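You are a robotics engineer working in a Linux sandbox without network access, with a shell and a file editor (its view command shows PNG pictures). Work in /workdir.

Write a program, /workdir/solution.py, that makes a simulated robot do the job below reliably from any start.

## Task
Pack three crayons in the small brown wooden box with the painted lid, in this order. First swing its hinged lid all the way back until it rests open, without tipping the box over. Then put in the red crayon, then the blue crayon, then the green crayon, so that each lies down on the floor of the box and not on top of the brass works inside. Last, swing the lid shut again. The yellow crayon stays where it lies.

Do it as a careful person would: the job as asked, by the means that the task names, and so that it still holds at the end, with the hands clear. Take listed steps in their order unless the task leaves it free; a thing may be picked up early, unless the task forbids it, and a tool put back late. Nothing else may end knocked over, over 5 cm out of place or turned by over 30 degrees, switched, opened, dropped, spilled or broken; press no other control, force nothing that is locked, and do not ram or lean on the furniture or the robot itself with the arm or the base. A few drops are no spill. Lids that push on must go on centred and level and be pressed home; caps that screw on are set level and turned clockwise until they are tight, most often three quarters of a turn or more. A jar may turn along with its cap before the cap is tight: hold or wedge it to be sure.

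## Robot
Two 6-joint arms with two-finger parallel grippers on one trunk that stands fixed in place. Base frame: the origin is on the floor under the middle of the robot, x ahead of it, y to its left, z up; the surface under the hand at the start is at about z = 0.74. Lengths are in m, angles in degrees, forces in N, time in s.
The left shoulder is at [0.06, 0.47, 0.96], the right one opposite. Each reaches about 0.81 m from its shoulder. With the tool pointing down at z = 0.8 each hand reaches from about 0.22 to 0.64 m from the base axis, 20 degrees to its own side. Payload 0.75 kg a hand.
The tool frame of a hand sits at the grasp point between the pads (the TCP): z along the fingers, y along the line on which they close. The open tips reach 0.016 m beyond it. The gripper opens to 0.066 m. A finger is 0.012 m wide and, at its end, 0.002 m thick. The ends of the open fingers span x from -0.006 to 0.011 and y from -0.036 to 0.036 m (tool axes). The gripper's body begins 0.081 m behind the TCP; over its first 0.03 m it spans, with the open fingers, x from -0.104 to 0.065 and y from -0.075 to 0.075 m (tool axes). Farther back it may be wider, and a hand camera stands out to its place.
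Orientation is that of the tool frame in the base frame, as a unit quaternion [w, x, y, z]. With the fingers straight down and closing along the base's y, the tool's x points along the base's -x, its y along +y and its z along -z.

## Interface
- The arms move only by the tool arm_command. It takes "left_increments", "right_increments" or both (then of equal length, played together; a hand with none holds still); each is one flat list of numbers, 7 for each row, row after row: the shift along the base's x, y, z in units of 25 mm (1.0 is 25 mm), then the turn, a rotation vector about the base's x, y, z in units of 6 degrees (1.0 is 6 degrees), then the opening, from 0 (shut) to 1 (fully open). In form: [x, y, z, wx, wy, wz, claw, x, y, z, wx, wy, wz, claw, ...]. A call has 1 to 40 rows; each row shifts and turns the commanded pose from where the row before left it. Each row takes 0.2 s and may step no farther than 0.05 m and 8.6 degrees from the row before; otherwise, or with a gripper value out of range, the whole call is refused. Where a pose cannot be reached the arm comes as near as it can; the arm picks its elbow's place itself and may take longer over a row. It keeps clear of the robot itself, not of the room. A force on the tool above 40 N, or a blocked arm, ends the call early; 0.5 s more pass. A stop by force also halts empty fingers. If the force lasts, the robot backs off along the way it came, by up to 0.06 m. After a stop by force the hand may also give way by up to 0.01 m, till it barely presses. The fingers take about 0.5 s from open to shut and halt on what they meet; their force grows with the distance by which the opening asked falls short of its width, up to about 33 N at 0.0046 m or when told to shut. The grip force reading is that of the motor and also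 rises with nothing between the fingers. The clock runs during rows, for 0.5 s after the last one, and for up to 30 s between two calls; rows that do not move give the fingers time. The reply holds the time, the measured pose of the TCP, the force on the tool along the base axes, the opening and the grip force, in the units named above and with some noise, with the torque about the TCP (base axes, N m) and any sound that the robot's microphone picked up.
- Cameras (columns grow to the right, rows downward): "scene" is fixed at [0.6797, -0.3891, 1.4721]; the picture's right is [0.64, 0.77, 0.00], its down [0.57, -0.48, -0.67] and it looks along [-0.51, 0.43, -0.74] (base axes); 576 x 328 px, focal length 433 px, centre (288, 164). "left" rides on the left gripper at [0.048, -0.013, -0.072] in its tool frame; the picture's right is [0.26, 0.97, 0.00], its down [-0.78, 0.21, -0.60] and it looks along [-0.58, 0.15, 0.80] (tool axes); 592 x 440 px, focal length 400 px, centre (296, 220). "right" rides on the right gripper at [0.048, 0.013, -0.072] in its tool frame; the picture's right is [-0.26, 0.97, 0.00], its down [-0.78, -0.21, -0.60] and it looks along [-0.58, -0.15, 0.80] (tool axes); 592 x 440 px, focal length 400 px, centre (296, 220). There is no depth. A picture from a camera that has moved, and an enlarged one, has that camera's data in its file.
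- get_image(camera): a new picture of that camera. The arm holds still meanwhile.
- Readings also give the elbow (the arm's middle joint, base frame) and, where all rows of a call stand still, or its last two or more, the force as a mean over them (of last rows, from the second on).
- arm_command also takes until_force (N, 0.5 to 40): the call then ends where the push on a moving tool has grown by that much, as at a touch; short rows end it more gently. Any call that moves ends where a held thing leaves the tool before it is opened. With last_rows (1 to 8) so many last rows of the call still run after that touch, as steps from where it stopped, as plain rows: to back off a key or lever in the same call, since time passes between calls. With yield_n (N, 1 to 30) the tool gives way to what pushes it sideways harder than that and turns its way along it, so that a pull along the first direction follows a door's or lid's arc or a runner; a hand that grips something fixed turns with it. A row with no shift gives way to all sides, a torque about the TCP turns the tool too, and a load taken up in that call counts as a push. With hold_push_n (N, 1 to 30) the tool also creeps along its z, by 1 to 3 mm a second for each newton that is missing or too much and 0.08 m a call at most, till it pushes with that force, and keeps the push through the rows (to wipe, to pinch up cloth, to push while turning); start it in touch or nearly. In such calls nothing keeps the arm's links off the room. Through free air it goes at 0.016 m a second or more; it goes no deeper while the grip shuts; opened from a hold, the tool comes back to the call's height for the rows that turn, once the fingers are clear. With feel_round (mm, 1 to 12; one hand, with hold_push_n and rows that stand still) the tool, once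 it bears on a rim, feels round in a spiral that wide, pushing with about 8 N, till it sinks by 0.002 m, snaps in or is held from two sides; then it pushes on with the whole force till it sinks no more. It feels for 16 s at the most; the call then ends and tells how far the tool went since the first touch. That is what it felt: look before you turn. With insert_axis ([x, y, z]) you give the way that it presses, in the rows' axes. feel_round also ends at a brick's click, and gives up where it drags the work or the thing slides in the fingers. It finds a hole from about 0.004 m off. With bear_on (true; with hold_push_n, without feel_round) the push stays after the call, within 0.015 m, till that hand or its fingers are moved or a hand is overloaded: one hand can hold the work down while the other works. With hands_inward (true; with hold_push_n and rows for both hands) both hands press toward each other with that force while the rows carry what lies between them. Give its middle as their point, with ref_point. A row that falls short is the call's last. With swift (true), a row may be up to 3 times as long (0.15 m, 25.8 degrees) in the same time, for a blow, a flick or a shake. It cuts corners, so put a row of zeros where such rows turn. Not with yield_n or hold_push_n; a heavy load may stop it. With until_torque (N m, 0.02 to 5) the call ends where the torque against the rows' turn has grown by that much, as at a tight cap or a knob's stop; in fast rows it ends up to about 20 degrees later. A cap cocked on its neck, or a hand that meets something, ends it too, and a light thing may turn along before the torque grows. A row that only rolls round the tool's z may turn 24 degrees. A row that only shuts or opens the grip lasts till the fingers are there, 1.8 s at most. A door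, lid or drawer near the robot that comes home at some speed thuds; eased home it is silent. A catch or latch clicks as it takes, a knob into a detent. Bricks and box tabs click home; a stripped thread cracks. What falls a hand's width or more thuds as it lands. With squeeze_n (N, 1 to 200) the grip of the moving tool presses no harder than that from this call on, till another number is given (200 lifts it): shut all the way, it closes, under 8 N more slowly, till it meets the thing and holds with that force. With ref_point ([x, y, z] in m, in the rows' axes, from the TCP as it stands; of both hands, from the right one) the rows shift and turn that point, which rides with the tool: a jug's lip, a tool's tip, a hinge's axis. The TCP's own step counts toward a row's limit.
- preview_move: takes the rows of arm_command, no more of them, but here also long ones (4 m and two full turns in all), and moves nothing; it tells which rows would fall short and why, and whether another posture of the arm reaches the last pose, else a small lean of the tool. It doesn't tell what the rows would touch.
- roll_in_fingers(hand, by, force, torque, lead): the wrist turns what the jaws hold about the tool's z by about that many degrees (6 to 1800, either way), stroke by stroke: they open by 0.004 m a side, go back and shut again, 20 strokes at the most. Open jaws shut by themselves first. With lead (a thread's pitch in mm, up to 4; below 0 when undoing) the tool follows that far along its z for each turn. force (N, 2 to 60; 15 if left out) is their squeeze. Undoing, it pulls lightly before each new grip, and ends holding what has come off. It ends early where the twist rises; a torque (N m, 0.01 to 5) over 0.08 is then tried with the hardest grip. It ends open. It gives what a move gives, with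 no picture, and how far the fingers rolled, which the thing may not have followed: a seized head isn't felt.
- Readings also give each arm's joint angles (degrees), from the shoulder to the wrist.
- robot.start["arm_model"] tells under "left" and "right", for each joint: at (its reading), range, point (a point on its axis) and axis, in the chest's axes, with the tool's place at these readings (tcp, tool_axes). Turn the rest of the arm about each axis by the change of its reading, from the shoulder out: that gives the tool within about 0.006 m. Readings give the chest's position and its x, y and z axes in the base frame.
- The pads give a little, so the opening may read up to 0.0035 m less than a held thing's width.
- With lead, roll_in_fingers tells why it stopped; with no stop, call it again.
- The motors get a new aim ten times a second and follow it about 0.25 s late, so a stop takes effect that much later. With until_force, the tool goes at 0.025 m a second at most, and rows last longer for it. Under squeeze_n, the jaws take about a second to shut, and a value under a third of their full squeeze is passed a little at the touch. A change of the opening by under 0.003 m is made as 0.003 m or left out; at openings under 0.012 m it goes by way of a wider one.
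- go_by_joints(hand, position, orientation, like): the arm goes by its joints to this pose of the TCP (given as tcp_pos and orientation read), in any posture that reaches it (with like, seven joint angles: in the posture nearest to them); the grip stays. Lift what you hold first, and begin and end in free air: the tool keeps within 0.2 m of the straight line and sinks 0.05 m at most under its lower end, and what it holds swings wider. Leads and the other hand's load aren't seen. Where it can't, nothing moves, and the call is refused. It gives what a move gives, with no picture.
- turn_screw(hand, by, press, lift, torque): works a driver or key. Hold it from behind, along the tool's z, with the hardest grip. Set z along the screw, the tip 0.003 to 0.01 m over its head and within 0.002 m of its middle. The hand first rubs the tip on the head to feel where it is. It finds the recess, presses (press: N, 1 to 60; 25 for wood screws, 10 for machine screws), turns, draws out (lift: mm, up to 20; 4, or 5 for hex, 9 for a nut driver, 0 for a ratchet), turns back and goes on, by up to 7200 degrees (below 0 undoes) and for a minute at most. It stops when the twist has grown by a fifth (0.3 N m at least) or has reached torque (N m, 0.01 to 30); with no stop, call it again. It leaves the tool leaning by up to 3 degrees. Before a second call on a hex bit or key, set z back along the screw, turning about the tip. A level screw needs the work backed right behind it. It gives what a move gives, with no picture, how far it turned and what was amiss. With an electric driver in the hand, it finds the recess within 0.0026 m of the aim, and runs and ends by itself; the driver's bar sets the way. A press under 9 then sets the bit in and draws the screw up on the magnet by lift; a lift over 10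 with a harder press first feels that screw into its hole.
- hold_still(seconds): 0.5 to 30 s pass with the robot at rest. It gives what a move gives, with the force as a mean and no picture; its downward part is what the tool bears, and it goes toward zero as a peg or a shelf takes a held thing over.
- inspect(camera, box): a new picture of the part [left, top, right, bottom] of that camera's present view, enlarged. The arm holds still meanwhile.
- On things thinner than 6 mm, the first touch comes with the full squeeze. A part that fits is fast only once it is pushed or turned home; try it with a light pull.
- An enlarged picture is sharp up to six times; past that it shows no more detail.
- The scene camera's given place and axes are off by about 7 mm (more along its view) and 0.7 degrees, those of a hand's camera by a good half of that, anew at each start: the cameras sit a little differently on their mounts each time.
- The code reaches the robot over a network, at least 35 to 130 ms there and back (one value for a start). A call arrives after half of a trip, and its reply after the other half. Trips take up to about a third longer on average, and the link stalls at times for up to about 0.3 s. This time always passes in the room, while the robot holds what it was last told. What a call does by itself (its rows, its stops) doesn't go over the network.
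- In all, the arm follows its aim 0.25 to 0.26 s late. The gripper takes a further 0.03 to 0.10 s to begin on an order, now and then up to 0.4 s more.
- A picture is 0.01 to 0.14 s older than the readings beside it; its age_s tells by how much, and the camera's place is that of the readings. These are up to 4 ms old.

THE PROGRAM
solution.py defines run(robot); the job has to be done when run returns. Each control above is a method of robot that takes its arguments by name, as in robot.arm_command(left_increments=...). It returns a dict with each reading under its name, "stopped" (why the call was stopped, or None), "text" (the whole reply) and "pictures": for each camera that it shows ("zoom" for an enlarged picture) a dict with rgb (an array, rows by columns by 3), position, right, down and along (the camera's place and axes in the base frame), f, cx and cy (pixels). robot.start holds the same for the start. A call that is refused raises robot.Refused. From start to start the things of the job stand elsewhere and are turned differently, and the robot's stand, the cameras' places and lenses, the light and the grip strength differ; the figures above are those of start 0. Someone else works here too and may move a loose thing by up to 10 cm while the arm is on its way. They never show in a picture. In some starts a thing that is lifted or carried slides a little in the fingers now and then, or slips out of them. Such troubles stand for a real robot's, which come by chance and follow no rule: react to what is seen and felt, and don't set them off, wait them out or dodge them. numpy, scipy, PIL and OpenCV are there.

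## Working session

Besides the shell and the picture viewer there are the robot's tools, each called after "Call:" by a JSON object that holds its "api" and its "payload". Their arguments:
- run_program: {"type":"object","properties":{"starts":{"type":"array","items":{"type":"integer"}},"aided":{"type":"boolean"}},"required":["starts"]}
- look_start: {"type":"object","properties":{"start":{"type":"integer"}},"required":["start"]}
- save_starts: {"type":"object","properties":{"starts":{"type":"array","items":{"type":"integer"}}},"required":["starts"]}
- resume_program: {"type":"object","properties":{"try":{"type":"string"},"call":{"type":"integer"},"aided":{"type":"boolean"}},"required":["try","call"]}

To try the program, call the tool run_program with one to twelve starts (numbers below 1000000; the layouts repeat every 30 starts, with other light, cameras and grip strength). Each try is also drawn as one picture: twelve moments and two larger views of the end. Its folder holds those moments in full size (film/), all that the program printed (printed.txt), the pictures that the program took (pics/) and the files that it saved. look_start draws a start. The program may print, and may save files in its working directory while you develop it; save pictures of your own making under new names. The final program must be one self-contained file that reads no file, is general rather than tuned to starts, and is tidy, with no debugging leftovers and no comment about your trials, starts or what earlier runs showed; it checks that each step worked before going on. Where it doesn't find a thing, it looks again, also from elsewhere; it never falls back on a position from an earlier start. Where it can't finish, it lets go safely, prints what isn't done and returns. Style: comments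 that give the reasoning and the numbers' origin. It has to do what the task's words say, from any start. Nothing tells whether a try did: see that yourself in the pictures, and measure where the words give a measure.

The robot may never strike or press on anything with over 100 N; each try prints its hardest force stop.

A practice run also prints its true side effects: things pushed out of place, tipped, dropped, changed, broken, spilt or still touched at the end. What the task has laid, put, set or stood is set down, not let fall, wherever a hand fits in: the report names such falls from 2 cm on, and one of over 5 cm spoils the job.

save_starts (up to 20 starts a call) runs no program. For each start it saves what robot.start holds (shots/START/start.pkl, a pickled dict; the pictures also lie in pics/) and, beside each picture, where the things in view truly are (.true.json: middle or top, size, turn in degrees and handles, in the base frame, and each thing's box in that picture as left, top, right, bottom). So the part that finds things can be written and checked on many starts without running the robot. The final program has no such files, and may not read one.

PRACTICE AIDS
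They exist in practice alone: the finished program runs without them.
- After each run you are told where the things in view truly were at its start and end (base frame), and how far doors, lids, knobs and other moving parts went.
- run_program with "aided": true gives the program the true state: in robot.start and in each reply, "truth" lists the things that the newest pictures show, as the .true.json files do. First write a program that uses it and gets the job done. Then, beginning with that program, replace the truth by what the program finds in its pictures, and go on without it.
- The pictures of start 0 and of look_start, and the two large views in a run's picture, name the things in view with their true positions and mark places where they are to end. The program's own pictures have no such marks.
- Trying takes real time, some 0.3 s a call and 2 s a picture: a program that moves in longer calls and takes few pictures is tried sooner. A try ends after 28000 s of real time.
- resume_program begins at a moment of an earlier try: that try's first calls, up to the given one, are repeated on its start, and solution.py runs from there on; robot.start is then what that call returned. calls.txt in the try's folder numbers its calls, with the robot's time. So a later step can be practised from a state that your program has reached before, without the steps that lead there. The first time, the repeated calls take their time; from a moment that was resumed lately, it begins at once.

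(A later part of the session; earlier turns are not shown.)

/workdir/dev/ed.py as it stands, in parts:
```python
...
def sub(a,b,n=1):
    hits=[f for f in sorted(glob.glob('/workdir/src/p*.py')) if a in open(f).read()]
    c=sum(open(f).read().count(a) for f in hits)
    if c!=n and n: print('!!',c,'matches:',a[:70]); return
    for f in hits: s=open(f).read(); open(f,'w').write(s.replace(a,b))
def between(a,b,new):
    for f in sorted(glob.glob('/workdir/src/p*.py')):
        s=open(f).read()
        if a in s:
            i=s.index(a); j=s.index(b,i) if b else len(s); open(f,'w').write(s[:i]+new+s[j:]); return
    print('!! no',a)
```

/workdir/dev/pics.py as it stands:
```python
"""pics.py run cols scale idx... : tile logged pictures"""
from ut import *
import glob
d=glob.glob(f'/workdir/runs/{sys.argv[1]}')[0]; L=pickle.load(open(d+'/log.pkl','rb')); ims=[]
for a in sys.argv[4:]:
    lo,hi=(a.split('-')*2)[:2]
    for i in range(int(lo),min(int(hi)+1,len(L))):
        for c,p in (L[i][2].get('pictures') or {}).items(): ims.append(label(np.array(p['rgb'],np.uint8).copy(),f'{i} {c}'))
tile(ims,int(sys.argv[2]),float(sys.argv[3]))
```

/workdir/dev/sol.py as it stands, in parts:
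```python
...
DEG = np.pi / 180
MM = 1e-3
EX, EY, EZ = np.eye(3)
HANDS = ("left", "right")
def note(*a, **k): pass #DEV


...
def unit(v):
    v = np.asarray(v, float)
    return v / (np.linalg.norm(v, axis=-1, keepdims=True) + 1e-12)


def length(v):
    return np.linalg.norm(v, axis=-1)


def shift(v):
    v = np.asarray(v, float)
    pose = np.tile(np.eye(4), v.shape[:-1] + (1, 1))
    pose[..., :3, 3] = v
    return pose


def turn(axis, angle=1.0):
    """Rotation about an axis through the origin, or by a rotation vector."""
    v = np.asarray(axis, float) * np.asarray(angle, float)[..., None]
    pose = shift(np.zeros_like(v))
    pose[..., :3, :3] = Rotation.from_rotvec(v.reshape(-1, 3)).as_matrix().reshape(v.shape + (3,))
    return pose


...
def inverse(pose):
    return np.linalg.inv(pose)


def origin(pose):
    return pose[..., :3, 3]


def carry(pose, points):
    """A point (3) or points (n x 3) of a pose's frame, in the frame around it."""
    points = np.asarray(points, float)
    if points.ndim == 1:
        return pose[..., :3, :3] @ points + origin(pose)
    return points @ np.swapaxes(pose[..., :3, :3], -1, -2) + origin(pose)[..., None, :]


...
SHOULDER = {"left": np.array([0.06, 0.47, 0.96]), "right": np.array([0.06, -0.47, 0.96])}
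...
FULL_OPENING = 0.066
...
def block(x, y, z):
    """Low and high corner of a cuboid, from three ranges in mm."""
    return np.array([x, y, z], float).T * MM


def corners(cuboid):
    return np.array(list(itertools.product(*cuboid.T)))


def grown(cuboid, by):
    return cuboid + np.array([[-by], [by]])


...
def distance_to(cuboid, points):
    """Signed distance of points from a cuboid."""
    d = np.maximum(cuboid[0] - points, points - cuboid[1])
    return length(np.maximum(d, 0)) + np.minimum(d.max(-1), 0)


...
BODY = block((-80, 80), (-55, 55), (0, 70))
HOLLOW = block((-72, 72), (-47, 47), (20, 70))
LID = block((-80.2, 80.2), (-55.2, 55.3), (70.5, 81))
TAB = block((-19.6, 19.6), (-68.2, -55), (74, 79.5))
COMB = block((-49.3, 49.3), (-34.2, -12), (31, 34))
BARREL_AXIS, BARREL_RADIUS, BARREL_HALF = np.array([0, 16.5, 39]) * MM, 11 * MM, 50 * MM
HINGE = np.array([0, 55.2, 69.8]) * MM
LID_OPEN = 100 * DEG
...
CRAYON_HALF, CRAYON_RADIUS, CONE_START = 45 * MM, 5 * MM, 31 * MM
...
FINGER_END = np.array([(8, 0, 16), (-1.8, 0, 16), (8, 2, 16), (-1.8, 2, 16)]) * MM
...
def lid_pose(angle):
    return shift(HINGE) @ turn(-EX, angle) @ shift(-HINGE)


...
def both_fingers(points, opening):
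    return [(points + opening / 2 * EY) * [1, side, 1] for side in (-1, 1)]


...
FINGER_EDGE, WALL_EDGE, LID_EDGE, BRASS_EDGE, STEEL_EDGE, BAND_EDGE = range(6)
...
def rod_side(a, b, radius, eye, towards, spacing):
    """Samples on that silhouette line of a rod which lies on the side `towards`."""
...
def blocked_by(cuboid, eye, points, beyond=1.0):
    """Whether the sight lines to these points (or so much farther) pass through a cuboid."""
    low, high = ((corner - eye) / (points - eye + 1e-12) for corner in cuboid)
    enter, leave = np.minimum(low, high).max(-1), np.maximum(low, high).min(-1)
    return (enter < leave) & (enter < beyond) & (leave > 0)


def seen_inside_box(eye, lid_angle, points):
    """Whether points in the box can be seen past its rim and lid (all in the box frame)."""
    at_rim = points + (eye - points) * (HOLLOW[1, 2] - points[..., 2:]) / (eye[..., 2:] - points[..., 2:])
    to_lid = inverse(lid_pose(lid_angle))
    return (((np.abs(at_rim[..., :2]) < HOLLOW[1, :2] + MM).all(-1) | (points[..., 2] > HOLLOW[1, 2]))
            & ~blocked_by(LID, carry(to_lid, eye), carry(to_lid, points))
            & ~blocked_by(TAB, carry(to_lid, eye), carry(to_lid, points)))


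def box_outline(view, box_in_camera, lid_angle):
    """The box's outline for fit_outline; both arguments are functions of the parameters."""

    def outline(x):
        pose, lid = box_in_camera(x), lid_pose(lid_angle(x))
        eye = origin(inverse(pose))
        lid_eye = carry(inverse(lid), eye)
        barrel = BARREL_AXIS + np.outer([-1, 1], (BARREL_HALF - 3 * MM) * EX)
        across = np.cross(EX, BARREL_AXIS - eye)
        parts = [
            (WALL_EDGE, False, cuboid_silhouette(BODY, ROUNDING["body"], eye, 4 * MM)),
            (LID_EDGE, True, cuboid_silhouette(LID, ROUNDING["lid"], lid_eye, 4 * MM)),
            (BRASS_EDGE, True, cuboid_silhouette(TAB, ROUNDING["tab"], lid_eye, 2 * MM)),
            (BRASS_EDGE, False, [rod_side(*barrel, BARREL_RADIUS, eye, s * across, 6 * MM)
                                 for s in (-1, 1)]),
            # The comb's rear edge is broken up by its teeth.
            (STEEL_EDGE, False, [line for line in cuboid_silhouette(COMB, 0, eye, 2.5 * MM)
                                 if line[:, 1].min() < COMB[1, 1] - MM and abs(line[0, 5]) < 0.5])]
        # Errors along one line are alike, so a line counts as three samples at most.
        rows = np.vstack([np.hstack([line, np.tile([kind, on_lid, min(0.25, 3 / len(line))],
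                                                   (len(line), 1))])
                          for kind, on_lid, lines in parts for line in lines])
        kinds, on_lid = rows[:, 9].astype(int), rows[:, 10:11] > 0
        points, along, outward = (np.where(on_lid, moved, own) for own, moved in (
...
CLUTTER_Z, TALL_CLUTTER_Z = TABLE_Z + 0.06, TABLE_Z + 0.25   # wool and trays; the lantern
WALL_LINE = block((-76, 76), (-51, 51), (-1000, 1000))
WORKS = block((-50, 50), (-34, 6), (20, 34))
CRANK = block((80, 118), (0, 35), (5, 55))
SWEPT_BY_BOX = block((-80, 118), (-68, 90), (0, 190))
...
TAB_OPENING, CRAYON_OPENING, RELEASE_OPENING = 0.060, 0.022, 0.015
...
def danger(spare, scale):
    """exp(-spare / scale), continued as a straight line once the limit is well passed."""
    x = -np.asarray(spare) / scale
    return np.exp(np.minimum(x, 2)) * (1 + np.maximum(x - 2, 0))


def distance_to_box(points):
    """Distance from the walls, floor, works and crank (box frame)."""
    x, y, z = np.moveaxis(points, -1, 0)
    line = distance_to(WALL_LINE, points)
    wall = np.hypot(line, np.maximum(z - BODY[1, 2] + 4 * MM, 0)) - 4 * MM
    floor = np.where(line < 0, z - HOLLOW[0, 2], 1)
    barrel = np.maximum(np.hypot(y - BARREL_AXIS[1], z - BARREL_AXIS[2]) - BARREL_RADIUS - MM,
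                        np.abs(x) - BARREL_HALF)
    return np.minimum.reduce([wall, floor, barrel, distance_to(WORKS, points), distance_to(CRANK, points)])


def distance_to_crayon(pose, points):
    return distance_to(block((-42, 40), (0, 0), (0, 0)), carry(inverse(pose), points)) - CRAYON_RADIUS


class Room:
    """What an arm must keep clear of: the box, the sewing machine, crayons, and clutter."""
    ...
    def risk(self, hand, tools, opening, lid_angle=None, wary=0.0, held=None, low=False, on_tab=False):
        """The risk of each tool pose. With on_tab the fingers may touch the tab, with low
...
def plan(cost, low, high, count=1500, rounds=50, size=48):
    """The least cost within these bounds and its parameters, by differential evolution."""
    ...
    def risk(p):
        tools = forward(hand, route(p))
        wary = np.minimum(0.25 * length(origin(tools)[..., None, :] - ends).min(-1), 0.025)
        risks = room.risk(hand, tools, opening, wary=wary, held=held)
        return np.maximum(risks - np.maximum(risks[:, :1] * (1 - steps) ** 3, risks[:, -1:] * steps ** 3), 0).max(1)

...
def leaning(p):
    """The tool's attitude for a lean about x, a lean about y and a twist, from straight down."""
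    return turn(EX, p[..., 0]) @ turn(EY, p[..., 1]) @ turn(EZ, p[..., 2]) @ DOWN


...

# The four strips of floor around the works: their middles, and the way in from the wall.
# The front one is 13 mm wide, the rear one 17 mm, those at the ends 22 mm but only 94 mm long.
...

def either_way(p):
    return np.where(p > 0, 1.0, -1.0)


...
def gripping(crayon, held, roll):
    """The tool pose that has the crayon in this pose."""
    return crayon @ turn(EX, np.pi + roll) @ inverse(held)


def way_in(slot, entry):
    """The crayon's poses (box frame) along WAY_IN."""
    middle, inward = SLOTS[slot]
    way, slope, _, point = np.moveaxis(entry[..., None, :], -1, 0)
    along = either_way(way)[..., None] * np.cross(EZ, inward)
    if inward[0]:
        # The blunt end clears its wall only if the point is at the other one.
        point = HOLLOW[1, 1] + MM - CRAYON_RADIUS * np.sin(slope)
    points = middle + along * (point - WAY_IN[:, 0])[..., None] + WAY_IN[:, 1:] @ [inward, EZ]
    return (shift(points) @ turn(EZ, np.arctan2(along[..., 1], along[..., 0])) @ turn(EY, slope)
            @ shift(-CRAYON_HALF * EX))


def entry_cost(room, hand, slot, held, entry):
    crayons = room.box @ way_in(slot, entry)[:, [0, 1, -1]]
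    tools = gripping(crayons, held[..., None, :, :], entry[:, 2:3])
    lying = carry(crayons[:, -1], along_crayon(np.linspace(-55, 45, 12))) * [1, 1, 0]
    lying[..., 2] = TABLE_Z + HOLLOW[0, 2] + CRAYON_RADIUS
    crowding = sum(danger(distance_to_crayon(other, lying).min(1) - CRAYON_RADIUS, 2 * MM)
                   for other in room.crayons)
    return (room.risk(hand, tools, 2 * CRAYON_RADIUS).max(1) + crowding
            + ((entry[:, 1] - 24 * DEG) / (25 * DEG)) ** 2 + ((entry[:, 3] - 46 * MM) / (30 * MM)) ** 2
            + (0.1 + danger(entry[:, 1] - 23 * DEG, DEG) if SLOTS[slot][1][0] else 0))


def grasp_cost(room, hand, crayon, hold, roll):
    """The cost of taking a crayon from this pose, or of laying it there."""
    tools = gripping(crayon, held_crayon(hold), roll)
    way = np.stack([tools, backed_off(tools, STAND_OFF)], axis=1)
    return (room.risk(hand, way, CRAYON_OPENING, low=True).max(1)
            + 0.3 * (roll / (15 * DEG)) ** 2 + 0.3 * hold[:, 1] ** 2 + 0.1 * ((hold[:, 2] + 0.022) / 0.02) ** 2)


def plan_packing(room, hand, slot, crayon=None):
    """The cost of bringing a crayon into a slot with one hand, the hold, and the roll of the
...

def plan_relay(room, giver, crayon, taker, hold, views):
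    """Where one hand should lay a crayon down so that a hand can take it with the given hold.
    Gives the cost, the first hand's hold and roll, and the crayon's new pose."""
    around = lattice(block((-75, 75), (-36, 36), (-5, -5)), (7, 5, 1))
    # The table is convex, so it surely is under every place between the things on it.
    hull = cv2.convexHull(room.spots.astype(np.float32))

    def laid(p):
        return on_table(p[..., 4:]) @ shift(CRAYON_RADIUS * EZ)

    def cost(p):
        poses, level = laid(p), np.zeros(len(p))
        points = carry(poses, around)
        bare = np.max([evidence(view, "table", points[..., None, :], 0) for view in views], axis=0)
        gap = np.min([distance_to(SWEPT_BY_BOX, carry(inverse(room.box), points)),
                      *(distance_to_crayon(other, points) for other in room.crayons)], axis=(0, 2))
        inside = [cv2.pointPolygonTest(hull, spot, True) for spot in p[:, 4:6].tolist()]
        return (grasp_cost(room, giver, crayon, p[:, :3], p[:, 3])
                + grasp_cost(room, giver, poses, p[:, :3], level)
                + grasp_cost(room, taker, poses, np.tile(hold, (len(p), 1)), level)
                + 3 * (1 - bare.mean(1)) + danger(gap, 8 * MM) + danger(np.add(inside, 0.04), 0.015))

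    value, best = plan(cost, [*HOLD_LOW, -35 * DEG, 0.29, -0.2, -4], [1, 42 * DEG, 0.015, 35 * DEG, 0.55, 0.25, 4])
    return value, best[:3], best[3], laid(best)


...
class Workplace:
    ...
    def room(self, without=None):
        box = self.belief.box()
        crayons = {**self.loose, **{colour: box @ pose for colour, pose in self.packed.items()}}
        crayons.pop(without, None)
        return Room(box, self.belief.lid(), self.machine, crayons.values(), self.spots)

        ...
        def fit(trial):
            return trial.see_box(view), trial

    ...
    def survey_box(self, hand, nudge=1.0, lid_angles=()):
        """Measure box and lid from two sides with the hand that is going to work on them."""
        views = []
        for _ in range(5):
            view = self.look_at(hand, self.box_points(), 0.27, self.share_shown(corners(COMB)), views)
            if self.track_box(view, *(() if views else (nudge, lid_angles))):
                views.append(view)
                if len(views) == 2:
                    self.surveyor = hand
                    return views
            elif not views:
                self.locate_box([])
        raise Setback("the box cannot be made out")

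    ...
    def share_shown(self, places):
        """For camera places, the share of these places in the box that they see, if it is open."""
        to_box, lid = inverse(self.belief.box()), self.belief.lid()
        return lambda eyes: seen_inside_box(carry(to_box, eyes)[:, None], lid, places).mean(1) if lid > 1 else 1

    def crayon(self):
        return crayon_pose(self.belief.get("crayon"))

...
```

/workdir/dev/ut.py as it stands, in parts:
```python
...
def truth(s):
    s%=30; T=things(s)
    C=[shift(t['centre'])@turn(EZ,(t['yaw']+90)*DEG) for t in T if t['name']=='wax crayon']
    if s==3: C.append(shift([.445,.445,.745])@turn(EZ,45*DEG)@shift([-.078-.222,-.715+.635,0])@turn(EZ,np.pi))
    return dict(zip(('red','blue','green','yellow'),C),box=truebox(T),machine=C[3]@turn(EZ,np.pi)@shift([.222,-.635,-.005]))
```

```bash
cd /workdir
head -48 runs/014_start0/notes.txt | cut -c1-210; cd dev; OMP_NUM_THREADS=1 python pics.py '014_start0' 3 0.8 64-71 103-110
```

```text
  7 locate box 1.92 [0.872 0.856 0.944 0.909]
  7 notice red 0.991 [0.328 -0.209 0.745 1.92 0]
  7 notice blue 0.882 [0.329 0.216 0.745 3.82 0]
  7 notice green 0.802 [0.279 0.0843 0.745 4.72 0]
  7 notice yellow 1 [0.341 0.309 0.745 3.1 0]
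  7    pinch left 0.42 [-5 -14 -86 6 6 -38 -6 -89 6 5]
  9 track left 0.944 box [454 24 -38] lid -0.0 /[-0] err [3.6 -6.4] -0.6
 11 track left 0.915 box [453 25 -38] lid 0.0 /[-0] err [1.7 -6.3] -0.8
 11 machine[0.54 -0.323 -1.95] true [0.552, -0.315, 0.876] 0.0
 11    pinch left 0.35 [-2 -14 -87 6 6 -38 -5 -90 5 8]
 11 plan_pinch left 0.35 3.3e-14 55
 14 track scene 0.894 box [453 25 -37] lid 0.0 /[-0] err [2.2 -6.3] -0.5
 16 track scene 0.809 box [453 24 -37] lid 0.0 /[-0] err [2.3 -6.6] -0.4
 17   far 0.359 0.746
 17 track left 0.667 box [452 26 -37] lid 0.0 /[-0] err [0.7 -6.1] -0.5
 20 tab width 0.0402 miss [-0.1 -1 2.1] 0.2 F [1.9 -4.3 -0.9]
 26 track left 0.848 box [452 28 -39] lid 52.3 /[52.6] err [-0.7 -7.8] -0.4
 28 track left 0.885 box [451 29 -39] lid 52.3 /[52.6] err [-1.3 -7.9] -0.5
 28    push left 0.0754 [37 -24 -86 -13 -43 5 -14 -0 -1 -42]
 28    push left 0.0754 [37 -24 -86 -13 -43 5 -14 -0 -1 -42]
 28 plan_push left 0.0754 52.3 100
 31 track scene 0.872 box [453 28 -39] lid 52.5 /[52.6] err [0.1 -7] -0.2
 33 track scene 0.862 box [453 28 -39] lid 52.5 /[52.6] err [0.1 -7.1] -0.2
 36 pushed miss [-3 -4 0.5] 0.2 F [-7 5 1.6]
 40 track left 0.831 box [452 28 -39] lid 100.4 /[100] err [-0.7 -7.7] -0.2
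 42   far 0.822 0.695
 42 track left 0.798 box [452 28 -39] lid 100.2 /[100] err [-0.2 -8.2] -0.3
 42 ## Done: open the lid
 46 notice red 1 [0.324 -0.202 0.745 1.93 0]
 46 on table red 0.802 inbox [44.9 -257 5 149 -0] err [-4 -2.2 0] yaw -2 dip -0/0
 46 notice blue 0 None
 46 notice green 0 None
 46 notice yellow 0 None
 46 direct red 0.235 right rear [-0.534 6.69 -29.7] 1.09
 48 track right 0.85 box [454 30 -39] lid 100.2 /[100] err [0.4 -5] -0.2
 50 track right 0.811 box [454 29 -39] lid 100.3 /[100] err [0.6 -5.3] -0.2
 54 hover 1 inbox [46 -260 5 151 -0] err [-2.9 -4.4 0] yaw -1 dip -0/0
 57 down miss [-0.6 -0.4 -1.4] 0.3 F [-12 -11.4 9.3]
 58 grip 0.0096 miss [-0.3 0.3 -1] 0.6 F [6.4 3.5 0.5]
 59 entry 0.261 [0.838 25 35.8 46]
 61 track scene 0.825 box [455 30 -39] lid 100.1 /[100] err [1.1 -4.7] 0.5
 63 track scene 0.821 box [455 30 -39] lid 100.2 /[100] err [1.2 -4.8] 0.5
 64 hold 0.689 [0.679 0.0112 0.229 0.0366 0.628] inbox [-13.2 26.8 115 -1.1 24.3] err [-2.7 -5.3 -0.6] yaw 15 dip 24/42 true inbox [-13 28 116] z [91 142]
 64   far 0.385 0
 64 track right 0.75 box [455 29 -39] lid 100.2 /[100] err [1.1 -4.9] 0.4
 69 hold 0.727 [0.0543 -0.0841 -0.152 0.0825 0.226] inbox [-7.6 33.2 69.1 -0.2 25.1] err [-3.4 -5.9 -0.9] yaw 16 dip 25/43 true inbox [-8 35 70] z [44 96]
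 69   far 0.359 0
 69 track right 0 box [455 29 -39] lid 100.2 /[100] err [1.1 -4.9] 0.4
```

View /workdir/tmp/a.png

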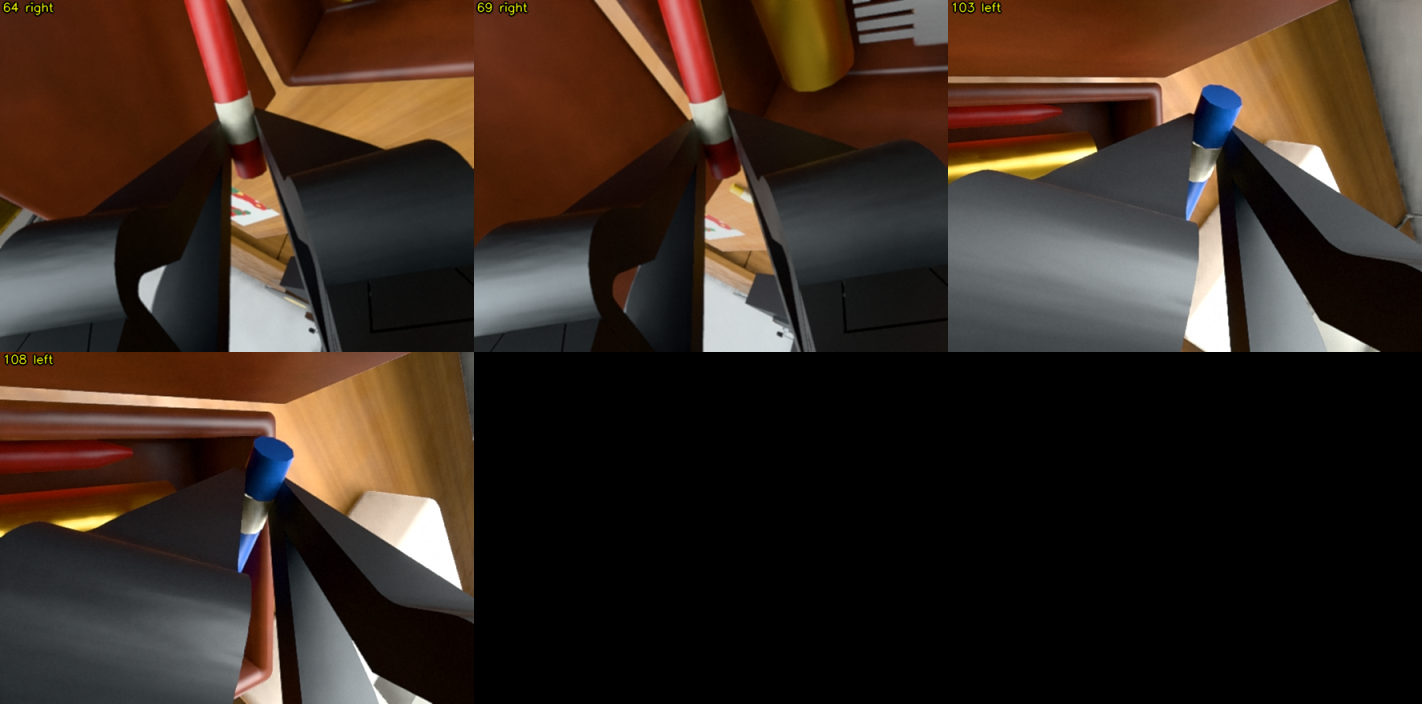

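```bash
cd /workdir; cat dev/ed.py dev/build.sh dev/t_pack.py; cp -r src tmp/src_v1
```

```text
import glob
def sub(a,b,n=1):
    hits=[f for f in sorted(glob.glob('/workdir/src/p*.py')) if a in open(f).read()]
    c=sum(open(f).read().count(a) for f in hits)
    if c!=n and n: print('!!',c,'matches:',a[:70]); return
    for f in hits: s=open(f).read(); open(f,'w').write(s.replace(a,b))
def between(a,b,new):
    for f in sorted(glob.glob('/workdir/src/p*.py')):
        s=open(f).read()
        if a in s:
            i=s.index(a); j=s.index(b,i) if b else len(s); open(f,'w').write(s[:i]+new+s[j:]); return
    print('!! no',a)
#!/bin/bash
cd /workdir; cat src/p*.py > dev/sol.py
from ut import *
for s in eval(sys.argv[1]):
    tr=truth(s); room=Room(tr['box'],LID_OPEN,tr['machine'],[tr[c] for c in('yellow',)],[tr[c] for c in('red','blue','green')]); t=time.time()
    for c in (None,):
      o=f'{s:2d} {str(c):5s}'
      for h in HANDS:
        if length((origin(tr['box'])-SHOULDER[h])[:2])<.8 and (c is None or length((origin(tr[c])-SHOULDER[h])[:2])<.75):
            o+=' | '+h[0]
            for sl in SLOTS:
                v,hold,roll=plan_packing(room,h,sl,tr.get(c)); b=plan_packing.last
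                o+=f' {sl[:2]} {min(v,99):5.2f}'+(f'({b[1]/DEG:.0f},{b[2]/MM:.0f},{b[5]/DEG:.0f},{b[6]/DEG:.0f})' if v<1.5 and c is None else '')
      print(o)
print(time.time()-t)
```

```bash
cd /workdir/dev; cat > /tmp/e1.py <<'E'
from ed import *
sub('''BARREL_AXIS, BARREL_RADIUS, BARREL_HALF = np.array([0, 16.5, 39]) * MM, 11 * MM, 50 * MM''',
'''WORKS = block((-50, 50), (-34, 5), (20, 34))
BARREL_AXIS, BARREL_RADIUS, BARREL_HALF = np.array([0, 18, 38]) * MM, 13 * MM, 50 * MM''')
sub('''WORKS = block((-50, 50), (-34, 6), (20, 34))
''','')
sub('''WALL_LINE = block((-76, 76), (-51, 51), (-1000, 1000))
''','')
between('def distance_to_box','def distance_to_crayon','''def distance_to_box(points):
    """Distance from the walls, floor, works and crank (box frame). To the touch the barrel
    has domed ends, which the pictures do not show."""
    wall = np.stack([np.abs(distance_to(grown(HOLLOW, 4 * MM)[:, :2], points[..., :2])) - 4 * MM,
                     points[..., 2] - BODY[1, 2]], axis=-1)
    return np.minimum.reduce([
        length(np.maximum(wall, 0)) + np.minimum(wall.max(-1), 0),
        distance_to(BARREL_AXIS + np.outer([-1, 1], BARREL_HALF * EX), points) - BARREL_RADIUS,
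        *(distance_to(part, points) for part in (FLOOR, WORKS, CRANK))])


''')
sub('CRANK = block((80','FLOOR = block((-80, 80), (-55, 55), (0, 20))\nCRANK = block((80')
between('def seen_inside_box','def box_outline','''def seen_inside_box(eye, lid_angle, points):
    """Whether points in the box can be seen past its rim, lid and works (all in the box frame)."""
    sight, to_lid = eye - points, inverse(lid_pose(lid_angle))
    at_rim = points + sight * (HOLLOW[1, 2] - points[..., 2:]) / sight[..., 2:]
    part = ((BARREL_AXIS - points) * sight)[..., 1:].sum(-1) / (sight[..., 1:] ** 2).sum(-1)
    at_barrel = points + sight * np.maximum(part, 0)[..., None] - BARREL_AXIS
    return (((np.abs(at_rim[..., :2]) < HOLLOW[1, :2] + MM).all(-1) | (points[..., 2] > HOLLOW[1, 2]))
            & ((length(at_barrel[..., 1:]) > BARREL_RADIUS) | (np.abs(at_barrel[..., 0]) > BARREL_HALF))
            & ~blocked_by(WORKS, eye, points)
            & ~blocked_by(LID, carry(to_lid, eye), carry(to_lid, points))
            & ~blocked_by(TAB, carry(to_lid, eye), carry(to_lid, points)))


''')
sub('''        barrel = BARREL_AXIS + np.outer([-1, 1], (BARREL_HALF - 3 * MM) * EX)
        across = np.cross(EX, BARREL_AXIS - eye)
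''','')
sub('''            (BRASS_EDGE, False, [rod_side(*barrel, BARREL_RADIUS, eye, s * across, 6 * MM)
                                 for s in (-1, 1)]),
''','')
sub('self.share_shown(corners(COMB))','self.share_shown(corners(COMB) + 4 * MM * EZ)')
between('# The four strips of floor','def either_way','''# The four strips of floor around the works: where a crayon lies in each, against the wall, and
# the way in from that wall. Each takes one crayon. The front one is 13 mm wide and the rear
# one 16 mm. At the ends the barrel leaves a pinch of 9 mm, with room again under it.
SLOTS = {"front": (np.array([0, -42, 25]) * MM, EY), "rear": (np.array([0, 42, 25]) * MM, -EY),
         "crank end": (np.array([67, 0, 25]) * MM, -EX), "far end": (np.array([-67, 0, 25]) * MM, EX)}
ENDS = ("crank end", "far end")

# The fingers fit into none of them, so the crayon goes in aslant till its point rests on the
# floor, and only then is let go. The point's way there: back, in from the wall, and up. Just
# over the comb it brushes the wall, which guides it more exactly than the arm could.
WAY_IN = np.array([(20, 12, 75), (10, 5, 32), (7, -1.5, 21), (3, -0.5, 7), (0, 0, 0.5)]) * MM

# A hold: which way round, the crayon's pitch between the pads, and where along it they sit.
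HOLD_LOW, HOLD_HIGH = [-1, -42 * DEG, -35 * MM], [1, 42 * DEG, -8 * MM]
# An entry: which way along the strip, the slope, the roll about the crayon, how far the point goes.
ENTRY_LOW, ENTRY_HIGH = [-1, 24 * DEG, -40 * DEG, 37 * MM], [1, 50 * DEG, 40 * DEG, 54 * MM]


''')
between('def way_in','def grasp_cost','''def way_in(slot, entry):
    """The crayon's poses (box frame) along WAY_IN."""
    middle, inward = SLOTS[slot]
    way, slope, roll, point = np.moveaxis(entry[..., None, :], -1, 0)
    if slot in ENDS:
        # The point goes to the front wall, so that the blunt end clears the rear one.
        way, point = np.full_like(way, -inward[0]), HOLLOW[1, 1] - 2 * MM - CRAYON_RADIUS * np.sin(slope)
    along = either_way(way)[..., None] * np.cross(EZ, inward)
    # To the touch a crayon is a square bar, so it needs more room when it is rolled.
    half = CRAYON_RADIUS * (np.cos(roll) + np.abs(np.sin(roll)))
    points = (middle + along * (point - WAY_IN[:, 0])[..., None]
              + inward * (WAY_IN[:, 1] + half - CRAYON_RADIUS)[..., None]
              + EZ * (WAY_IN[:, 2] + half * np.cos(slope) - CRAYON_RADIUS)[..., None])
    # The rear strip has room to keep the fingers off the wall by a slight skew.
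    heading = np.arctan2(along[..., 1], along[..., 0]) + either_way(way) * (slot == "rear") * 4 * DEG
    return shift(points) @ turn(EZ, heading) @ turn(EY, slope) @ shift(-CRAYON_HALF * EX)


def entry_cost(room, hand, slot, held, entry):
    crayons = room.box @ way_in(slot, entry)[:, [0, 2, -1]]
    tools = gripping(crayons, held[..., None, :, :], entry[:, 2:3])
    point = carry(crayons[:, -1], CRAYON_HALF * EX)[:, None]
    lying = point - unit(crayons[:, -1:, :3, 0] * [1, 1, 0]) * np.linspace(0.005, 0.09, 12)[:, None]
    crowding = sum(danger(distance_to_crayon(other, lying).min(1) - CRAYON_RADIUS, 2 * MM)
                   for other in room.crayons)
    return (room.risk(hand, tools, RELEASE_OPENING).max(1) + crowding
            + ((entry[:, 1] - 24 * DEG) / (40 * DEG)) ** 2 + ((entry[:, 3] - 47 * MM) / (30 * MM)) ** 2
            + (entry[:, 2] / ((100 if slot == "rear" else 13) * DEG)) ** 2)


''')
sub('''            + 0.3 * (roll / (15 * DEG)) ** 2 + 0.3 * hold[:, 1] ** 2 + 0.1 * ((hold[:, 2] + 0.022) / 0.02) ** 2)''',
'''            + 0.3 * (roll / (15 * DEG)) ** 2 + 0.3 * hold[:, 1] ** 2 + 0.1 * ((hold[:, 2] + 0.022) / 0.02) ** 2
            + 0.15 * (hold[:, 0] > 0))   # that way round the fingers hide most of it from their camera''')
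sub('def plan_relay(','''def plan_press(room, hand, slot):
    """How to press a crayon through the pinch at an end with shut fingers: the cost, and the
    tool in the box frame for heights of its lowest corner. They press in front of the barrel's
    axis, or the crayon would see-saw over it, but as near to it as they fit."""
    tips = np.vstack(both_fingers(FINGER_END, 0))
    middle, inward = SLOTS[slot]

    def tools(p, heights):
        points = carry(leaning(p), tips)
        weights = np.exp(-points[..., 2:] / (0.5 * MM))
        corner = (points * weights).sum(-2) / weights.sum(-2)
        return shift(middle * EX + 1.5 * MM * inward + p[..., 3:] * EY
                     + np.multiply.outer(heights, EZ) - corner) @ leaning(p)

    def cost(p):
        poses = room.box @ tools(p[:, None], np.array([32, 45, 60, 90]) * MM)
        return room.risk(hand, poses, 0).max(1) + 0.4 * length(p[:, :2]) ** 2 + ((p[:, 3] - 0.01) / 0.025) ** 2

    value, best = plan(cost, [-50 * DEG, -50 * DEG, -4, -12 * MM], [50 * DEG, 50 * DEG, 4, 10 * MM])
    plan_press.last = best #DEV
    return value, lambda heights: tools(best, heights)


def plan_relay(''')
E
python /tmp/e1.py 2>&1 || PYTHONPATH=. python /tmp/e1.py; ./build.sh
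cat > t_pack.py <<'E'
from ut import *
for s in eval(sys.argv[1]):
    tr=truth(s); room=Room(tr['box'],LID_OPEN,tr['machine'],[tr[c] for c in('yellow',)],[tr[c] for c in('red','blue','green')]); t=time.time()
    o=f'{s:2d}'; H=[h for h in HANDS if length((origin(tr['box'])-SHOULDER[h])[:2])<.8]
    for sl in SLOTS:
        v,b,h=min(((plan_packing(room,h,sl)[0],plan_packing.last,h) for h in H),key=cost_of)
        o+=f' |{sl[:2]} {h[0]} {min(v,99):4.1f}({b[1]/DEG:.0f},{b[5]/DEG:.0f},{b[6]/DEG:.0f})'
        if sl in ENDS:
            v,b,h=min(((plan_press(room,h,sl)[0],plan_press.last,h) for h in H),key=cost_of)
            o+=f' P{h[0]} {v:.1f}({b[0]/DEG:.0f},{b[1]/DEG:.0f},{b[3]/MM:.0f})'
    print(o,flush=True)
E
export OMP_NUM_THREADS=1; (python t_pack.py 'range(15)' > /tmp/a.txt & python t_pack.py 'range(15,30)' > /tmp/b.txt; wait); cat /tmp/a.txt /tmp/b.txt
```

```text
Traceback (most recent call last):
  File "/tmp/e1.py", line 1, in <module>
    from ed import *
ModuleNotFoundError: No module named 'ed'
 0 |fr l  0.4(14,44,0) |re l  0.3(9,40,-29) |cr r  0.4(10,45,1) Pl 0.6(8,-28,0) |fa r  0.4(11,45,-0) Pr 0.6(24,22,-2)
 1 |fr l  0.4(4,46,-0) |re l  0.4(7,40,30) |cr l  0.4(5,45,0) Pl 1.9(9,28,5) |fa l  3.3(-6,50,-18) Pl 1.5(21,35,-5)
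 2 |fr r  0.3(7,45,-0) |re l  0.3(15,39,-30) |cr r  0.4(10,45,1) Pr 0.6(23,-21,-2) |fa l  0.3(7,45,-0) Pr 0.5(11,27,-0)
 3 |fr l  0.4(-2,46,1) |re l  0.5(-1,45,-25) |cr l 18.1(16,25,40) Pl 3.3(-5,-43,-8) |fa l  1.4(30,41,10) Pl 1.8(10,-28,6)
 4 |fr l  0.4(7,45,0) |re l  0.3(9,40,-29) |cr r  1.4(-8,50,9) Pl 0.6(8,-26,1) |fa r  0.4(5,45,-0) Pl 0.8(5,21,-5)
 5 |fr l  0.3(7,45,-0) |re l  0.3(14,38,-34) |cr l  0.4(16,44,1) Pl 0.6(22,-22,-3) |fa l  0.4(8,45,-0) Pl 0.6(16,27,-0)
 6 |fr r  0.4(6,45,0) |re r  0.3(12,40,-29) |cr r  1.6(-3,45,12) Pr 0.9(23,-26,-3) |fa r  0.4(7,45,-0) Pr 1.2(35,16,-1)
 7 |fr l  0.4(6,45,-0) |re l  0.3(11,40,29) |cr l  0.4(6,45,0) Pl 1.4(36,-15,-1) |fa l  1.7(-6,50,-11) Pl 1.0(22,29,-3)
 8 |fr l  0.4(15,44,0) |re l  0.3(9,40,-29) |cr r  0.5(5,45,2) Pl 0.5(10,-27,-0) |fa l  0.4(11,45,-0) Pr 0.9(30,20,1)
 9 |fr r  0.4(3,45,-1) |re r  0.5(1,43,29) |cr l  0.7(-10,49,0) Pr 1.8(14,28,3) |fa l  0.6(-4,46,-1) Pl 2.2(40,12,-8)
10 |fr r  0.4(-4,46,1) |re r  0.4(15,40,-26) |cr r  4.0(23,42,19) Pr 1.8(12,-29,4) |fa r  0.4(23,43,0) Pr 1.7(12,-27,6)
11 |fr l  0.4(16,44,0) |re l  0.3(9,40,-29) |cr r  1.0(-11,50,2) Pl 0.5(9,-26,-0) |fa l  0.4(10,45,-0) Pl 0.9(6,19,-5)
12 |fr l  0.4(-2,46,-1) |re l  0.5(-6,44,27) |cr l  1.4(31,40,-10) Pl 1.8(8,28,5) |fa r 11.6(42,30,19) Pl 3.0(-4,42,-11)
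13 |fr r  0.4(13,44,0) |re r  0.3(11,39,-30) |cr r  2.8(3,43,18) Pr 0.7(17,-27,-0) |fa r  0.4(12,45,-0) Pr 1.8(10,-9,4)
14 |fr r  0.4(10,45,1) |re r  0.4(5,41,-29) |cr r  7.8(8,40,33) Pr 1.5(14,-38,-5) |fa r  0.6(16,43,4) Pr 1.8(7,-27,5)
15 |fr l  0.6(-10,46,3) |re l  0.6(-2,42,33) |cr l  0.4(-4,46,-0) Pl 1.9(23,23,6) |fa l  4.3(-8,50,-20) Pl 5.4(36,30,-9)
16 |fr r  0.5(-7,46,-2) |re r  0.5(1,42,-32) |cr r  8.3(2,42,33) Pr 4.5(31,-37,0) |fa r  0.6(8,45,5) Pr 1.8(18,-28,7)
17 |fr r  1.1(6,43,4) |re r  1.2(18,50,-20) |cr r 16.0(11,32,40) Pr 3.7(2,-44,-7) |fa r  1.7(27,42,12) Pr 2.0(-8,-28,6)
18 |fr r  0.4(19,44,-1) |re r  0.3(15,39,30) |cr r  0.3(7,45,0) Pr 0.6(22,-22,-3) |fa l  0.4(10,45,-0) Pr 0.5(9,26,-0)
19 |fr r  0.4(9,45,-0) |re l  0.4(10,38,38) |cr l  0.4(11,45,0) Pl 0.7(25,-21,-0) |fa l  0.4(6,45,-0) Pl 0.7(24,24,-2)
20 |fr r  0.4(15,44,0) |re r  0.3(9,40,-29) |cr l  3.1(42,44,-8) Pr 0.8(10,-30,-0) |fa r  0.4(12,45,0) Pr 1.9(12,-22,4)
21 |fr l  0.4(8,45,-0) |re l  0.4(2,41,30) |cr l  0.6(-3,45,-5) Pl 1.9(7,27,1) |fa l  9.9(6,43,-37) Pl 2.4(14,41,-6)
22 |fr l  0.3(7,45,0) |re l  0.3(10,39,30) |cr l  0.4(8,45,0) Pl 0.5(10,-27,0) |fa l  0.4(18,44,-1) Pl 0.6(22,22,-3)
23 |fr r  0.4(4,45,0) |re r  0.4(-4,42,-30) |cr l 24.5(42,32,11) Pr 7.1(9,-46,-12) |fa r  1.5(6,43,12) Pr 1.8(17,-28,8)
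24 |fr r  0.4(3,46,-0) |re l  0.3(12,39,31) |cr l  0.4(15,44,0) Pl 0.6(22,-22,-3) |fa l  0.4(14,44,-0) Pl 0.6(22,23,-2)
25 |fr l  0.4(10,45,-0) |re l  0.4(5,41,29) |cr l  0.7(9,43,-6) Pl 1.9(21,27,5) |fa l  9.1(11,38,-36) Pl 1.7(3,40,-7)
26 |fr r  0.5(-3,45,1) |re r  0.6(-5,43,-27) |cr l  1.1(39,45,1) Pl 0.7(5,-26,1) |fa l  0.7(32,43,-1) Pl 0.9(2,23,-6)
27 |fr r  0.4(13,44,1) |re r  0.4(27,39,-29) |cr r  1.2(12,43,10) Pr 0.6(11,-27,-0) |fa r  0.3(8,45,-0) Pr 0.7(21,20,-1)
28 |fr l  0.4(17,44,-0) |re l  0.3(9,39,30) |cr l  0.4(8,45,0) Pl 1.0(11,-19,-4) |fa l  2.2(16,41,-16) Pl 0.6(12,27,-0)
29 |fr r  0.3(7,45,-0) |re l  0.3(11,39,-30) |cr r  0.4(-5,46,1) Pr 0.5(12,-27,-0) |fa r  0.3(7,45,-0) Pr 0.5(9,26,0)
```

```bash
cd /workdir/dev; cat > /tmp/e1.py <<'E'
from ed import *
sub('''        length(np.maximum(wall, 0)) + np.minimum(wall.max(-1), 0),
''','''        length(np.maximum(wall, 0)) + 3 * np.minimum(wall.max(-1), 0),   # thin, but no way leads through it
''')
between('def plan_press','def plan_relay','''def plan_press(room, hand, slot):
    """How to press a crayon through the pinch at an end: the cost, the opening, and the tool in the
    box frame for heights of the fingertip. Either the shut fingers lean in from over the works,
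    or the open ones straddle the wall. They press in front of the barrel's axis, or the crayon
    would see-saw over it, but as near to it as they fit."""
    middle, inward = SLOTS[slot]

    def option(opening, tip):
        def tools(p, heights):
            points = carry(leaning(p), tip)
            weights = np.exp(-points[..., 2:] / (0.5 * MM))
            lowest = (points * weights).sum(-2) / weights.sum(-2)
            return shift(middle * EX + 1.2 * MM * inward + p[..., 3:] * EY
                         + np.multiply.outer(heights, EZ) - lowest) @ leaning(p)

        def cost(p):
            poses = room.box @ tools(p[:, None], np.array([32, 45, 60, 90]) * MM)
            return (room.risk(hand, poses, opening, low=True).max(1)
                    + 0.4 * length(p[:, :2]) ** 2 + ((p[:, 3] - 0.01) / 0.025) ** 2)

        value, best = plan(cost, [-50 * DEG, -50 * DEG, -4, -12 * MM], [50 * DEG, 50 * DEG, 4, 10 * MM], 800, 30, 30)
        note('   press', hand, slot, opening, value, best / [DEG, DEG, DEG, MM]) #DEV
        return value, opening, lambda heights: tools(best, heights)

    return min([option(0, np.vstack(both_fingers(FINGER_END, 0))),
                *(option(FULL_OPENING, tip) for tip in both_fingers(FINGER_END, FULL_OPENING))], key=cost_of)


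''')
E
PYTHONPATH=. python /tmp/e1.py; ./build.sh
cat > t_pack.py <<'E'
from ut import *
for s in eval(sys.argv[1]):
    tr=truth(s); room=Room(tr['box'],LID_OPEN,tr['machine'],[tr[c] for c in('yellow',)],[tr[c] for c in('red','blue','green')]); t=time.time()
    o=f'{s:2d}'; H=[h for h in HANDS if length((origin(tr['box'])-SHOULDER[h])[:2])<.8]
    for sl in ENDS:
        v,b,h=min(((plan_packing(room,h,sl)[0],plan_packing.last,h) for h in H),key=cost_of)
        o+=f' |{sl[:2]} {h[0]} {min(v,99):4.1f}'
        v,op,T,h=min(((*plan_press(room,h,sl),h) for h in H),key=cost_of)
        o+=f' P{h[0]} {v:.1f} {"open" if op else "shut"}'
    print(o,flush=True)
E
export OMP_NUM_THREADS=1; (python t_pack.py 'range(15)' > /tmp/a.txt & python t_pack.py 'range(15,30)' > /tmp/b.txt; wait); paste /tmp/a.txt /tmp/b.txt
```

```text
 0 |cr r  0.4 Pr 0.4 open |fa r  0.4 Pl 0.2 open	15 |cr l  0.4 Pl 0.3 open |fa l  4.3 Pl 4.0 open
 1 |cr l  0.4 Pl 0.2 open |fa l  3.3 Pl 1.4 open	16 |cr r  8.3 Pr 3.3 open |fa r  0.6 Pr 0.3 open
 2 |cr r  0.4 Pr 0.2 open |fa l  0.3 Pl 0.2 open	17 |cr r 16.3 Pr 3.7 open |fa r  1.7 Pr 0.8 open
 3 |cr l 18.1 Pl 2.6 open |fa l  1.4 Pl 0.2 open	18 |cr r  0.3 Pr 0.2 open |fa l  0.4 Pl 0.2 open
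 4 |cr r  1.4 Pl 0.5 open |fa r  0.4 Pl 0.2 open	19 |cr l  0.4 Pr 0.2 open |fa l  0.4 Pl 0.4 open
 5 |cr l  0.4 Pl 0.2 open |fa l  0.4 Pl 0.3 open	20 |cr l  3.1 Pl 0.4 open |fa r  0.4 Pr 0.2 open
 6 |cr r  1.6 Pr 0.9 open |fa r  0.4 Pr 0.2 open	21 |cr l  0.6 Pl 0.2 open |fa l  9.9 Pl 1.9 open
 7 |cr l  0.4 Pl 0.2 open |fa l  1.7 Pl 1.0 open	22 |cr l  0.4 Pl 0.2 open |fa l  0.4 Pl 0.2 open
 8 |cr r  0.5 Pr 0.5 open |fa l  0.4 Pl 0.2 open	23 |cr l 25.5 Pr 7.3 shut |fa r  1.5 Pr 0.3 open
 9 |cr l  0.7 Pr 0.3 open |fa l  0.6 Pl 1.0 open	24 |cr l  0.4 Pr 0.2 open |fa l  0.4 Pl 0.3 open
10 |cr r  4.0 Pr 1.2 open |fa r  0.4 Pr 0.2 open	25 |cr l  0.7 Pl 0.2 open |fa l  9.1 Pl 1.4 open
11 |cr r  1.0 Pl 0.5 open |fa l  0.4 Pl 0.2 open	26 |cr l  1.1 Pl 0.3 open |fa l  0.7 Pl 0.2 open
12 |cr l  1.4 Pl 0.3 open |fa l 13.1 Pl 2.5 open	27 |cr r  1.2 Pr 0.6 open |fa r  0.3 Pr 0.2 open
13 |cr r  2.8 Pr 0.7 open |fa r  0.4 Pr 0.2 open	28 |cr l  0.4 Pl 0.2 open |fa l  2.2 Pl 0.6 open
14 |cr r  7.8 Pr 1.4 open |fa r  0.6 Pr 0.2 open	29 |cr r  0.4 Pr 0.3 open |fa r  0.3 Pl 0.2 open
```

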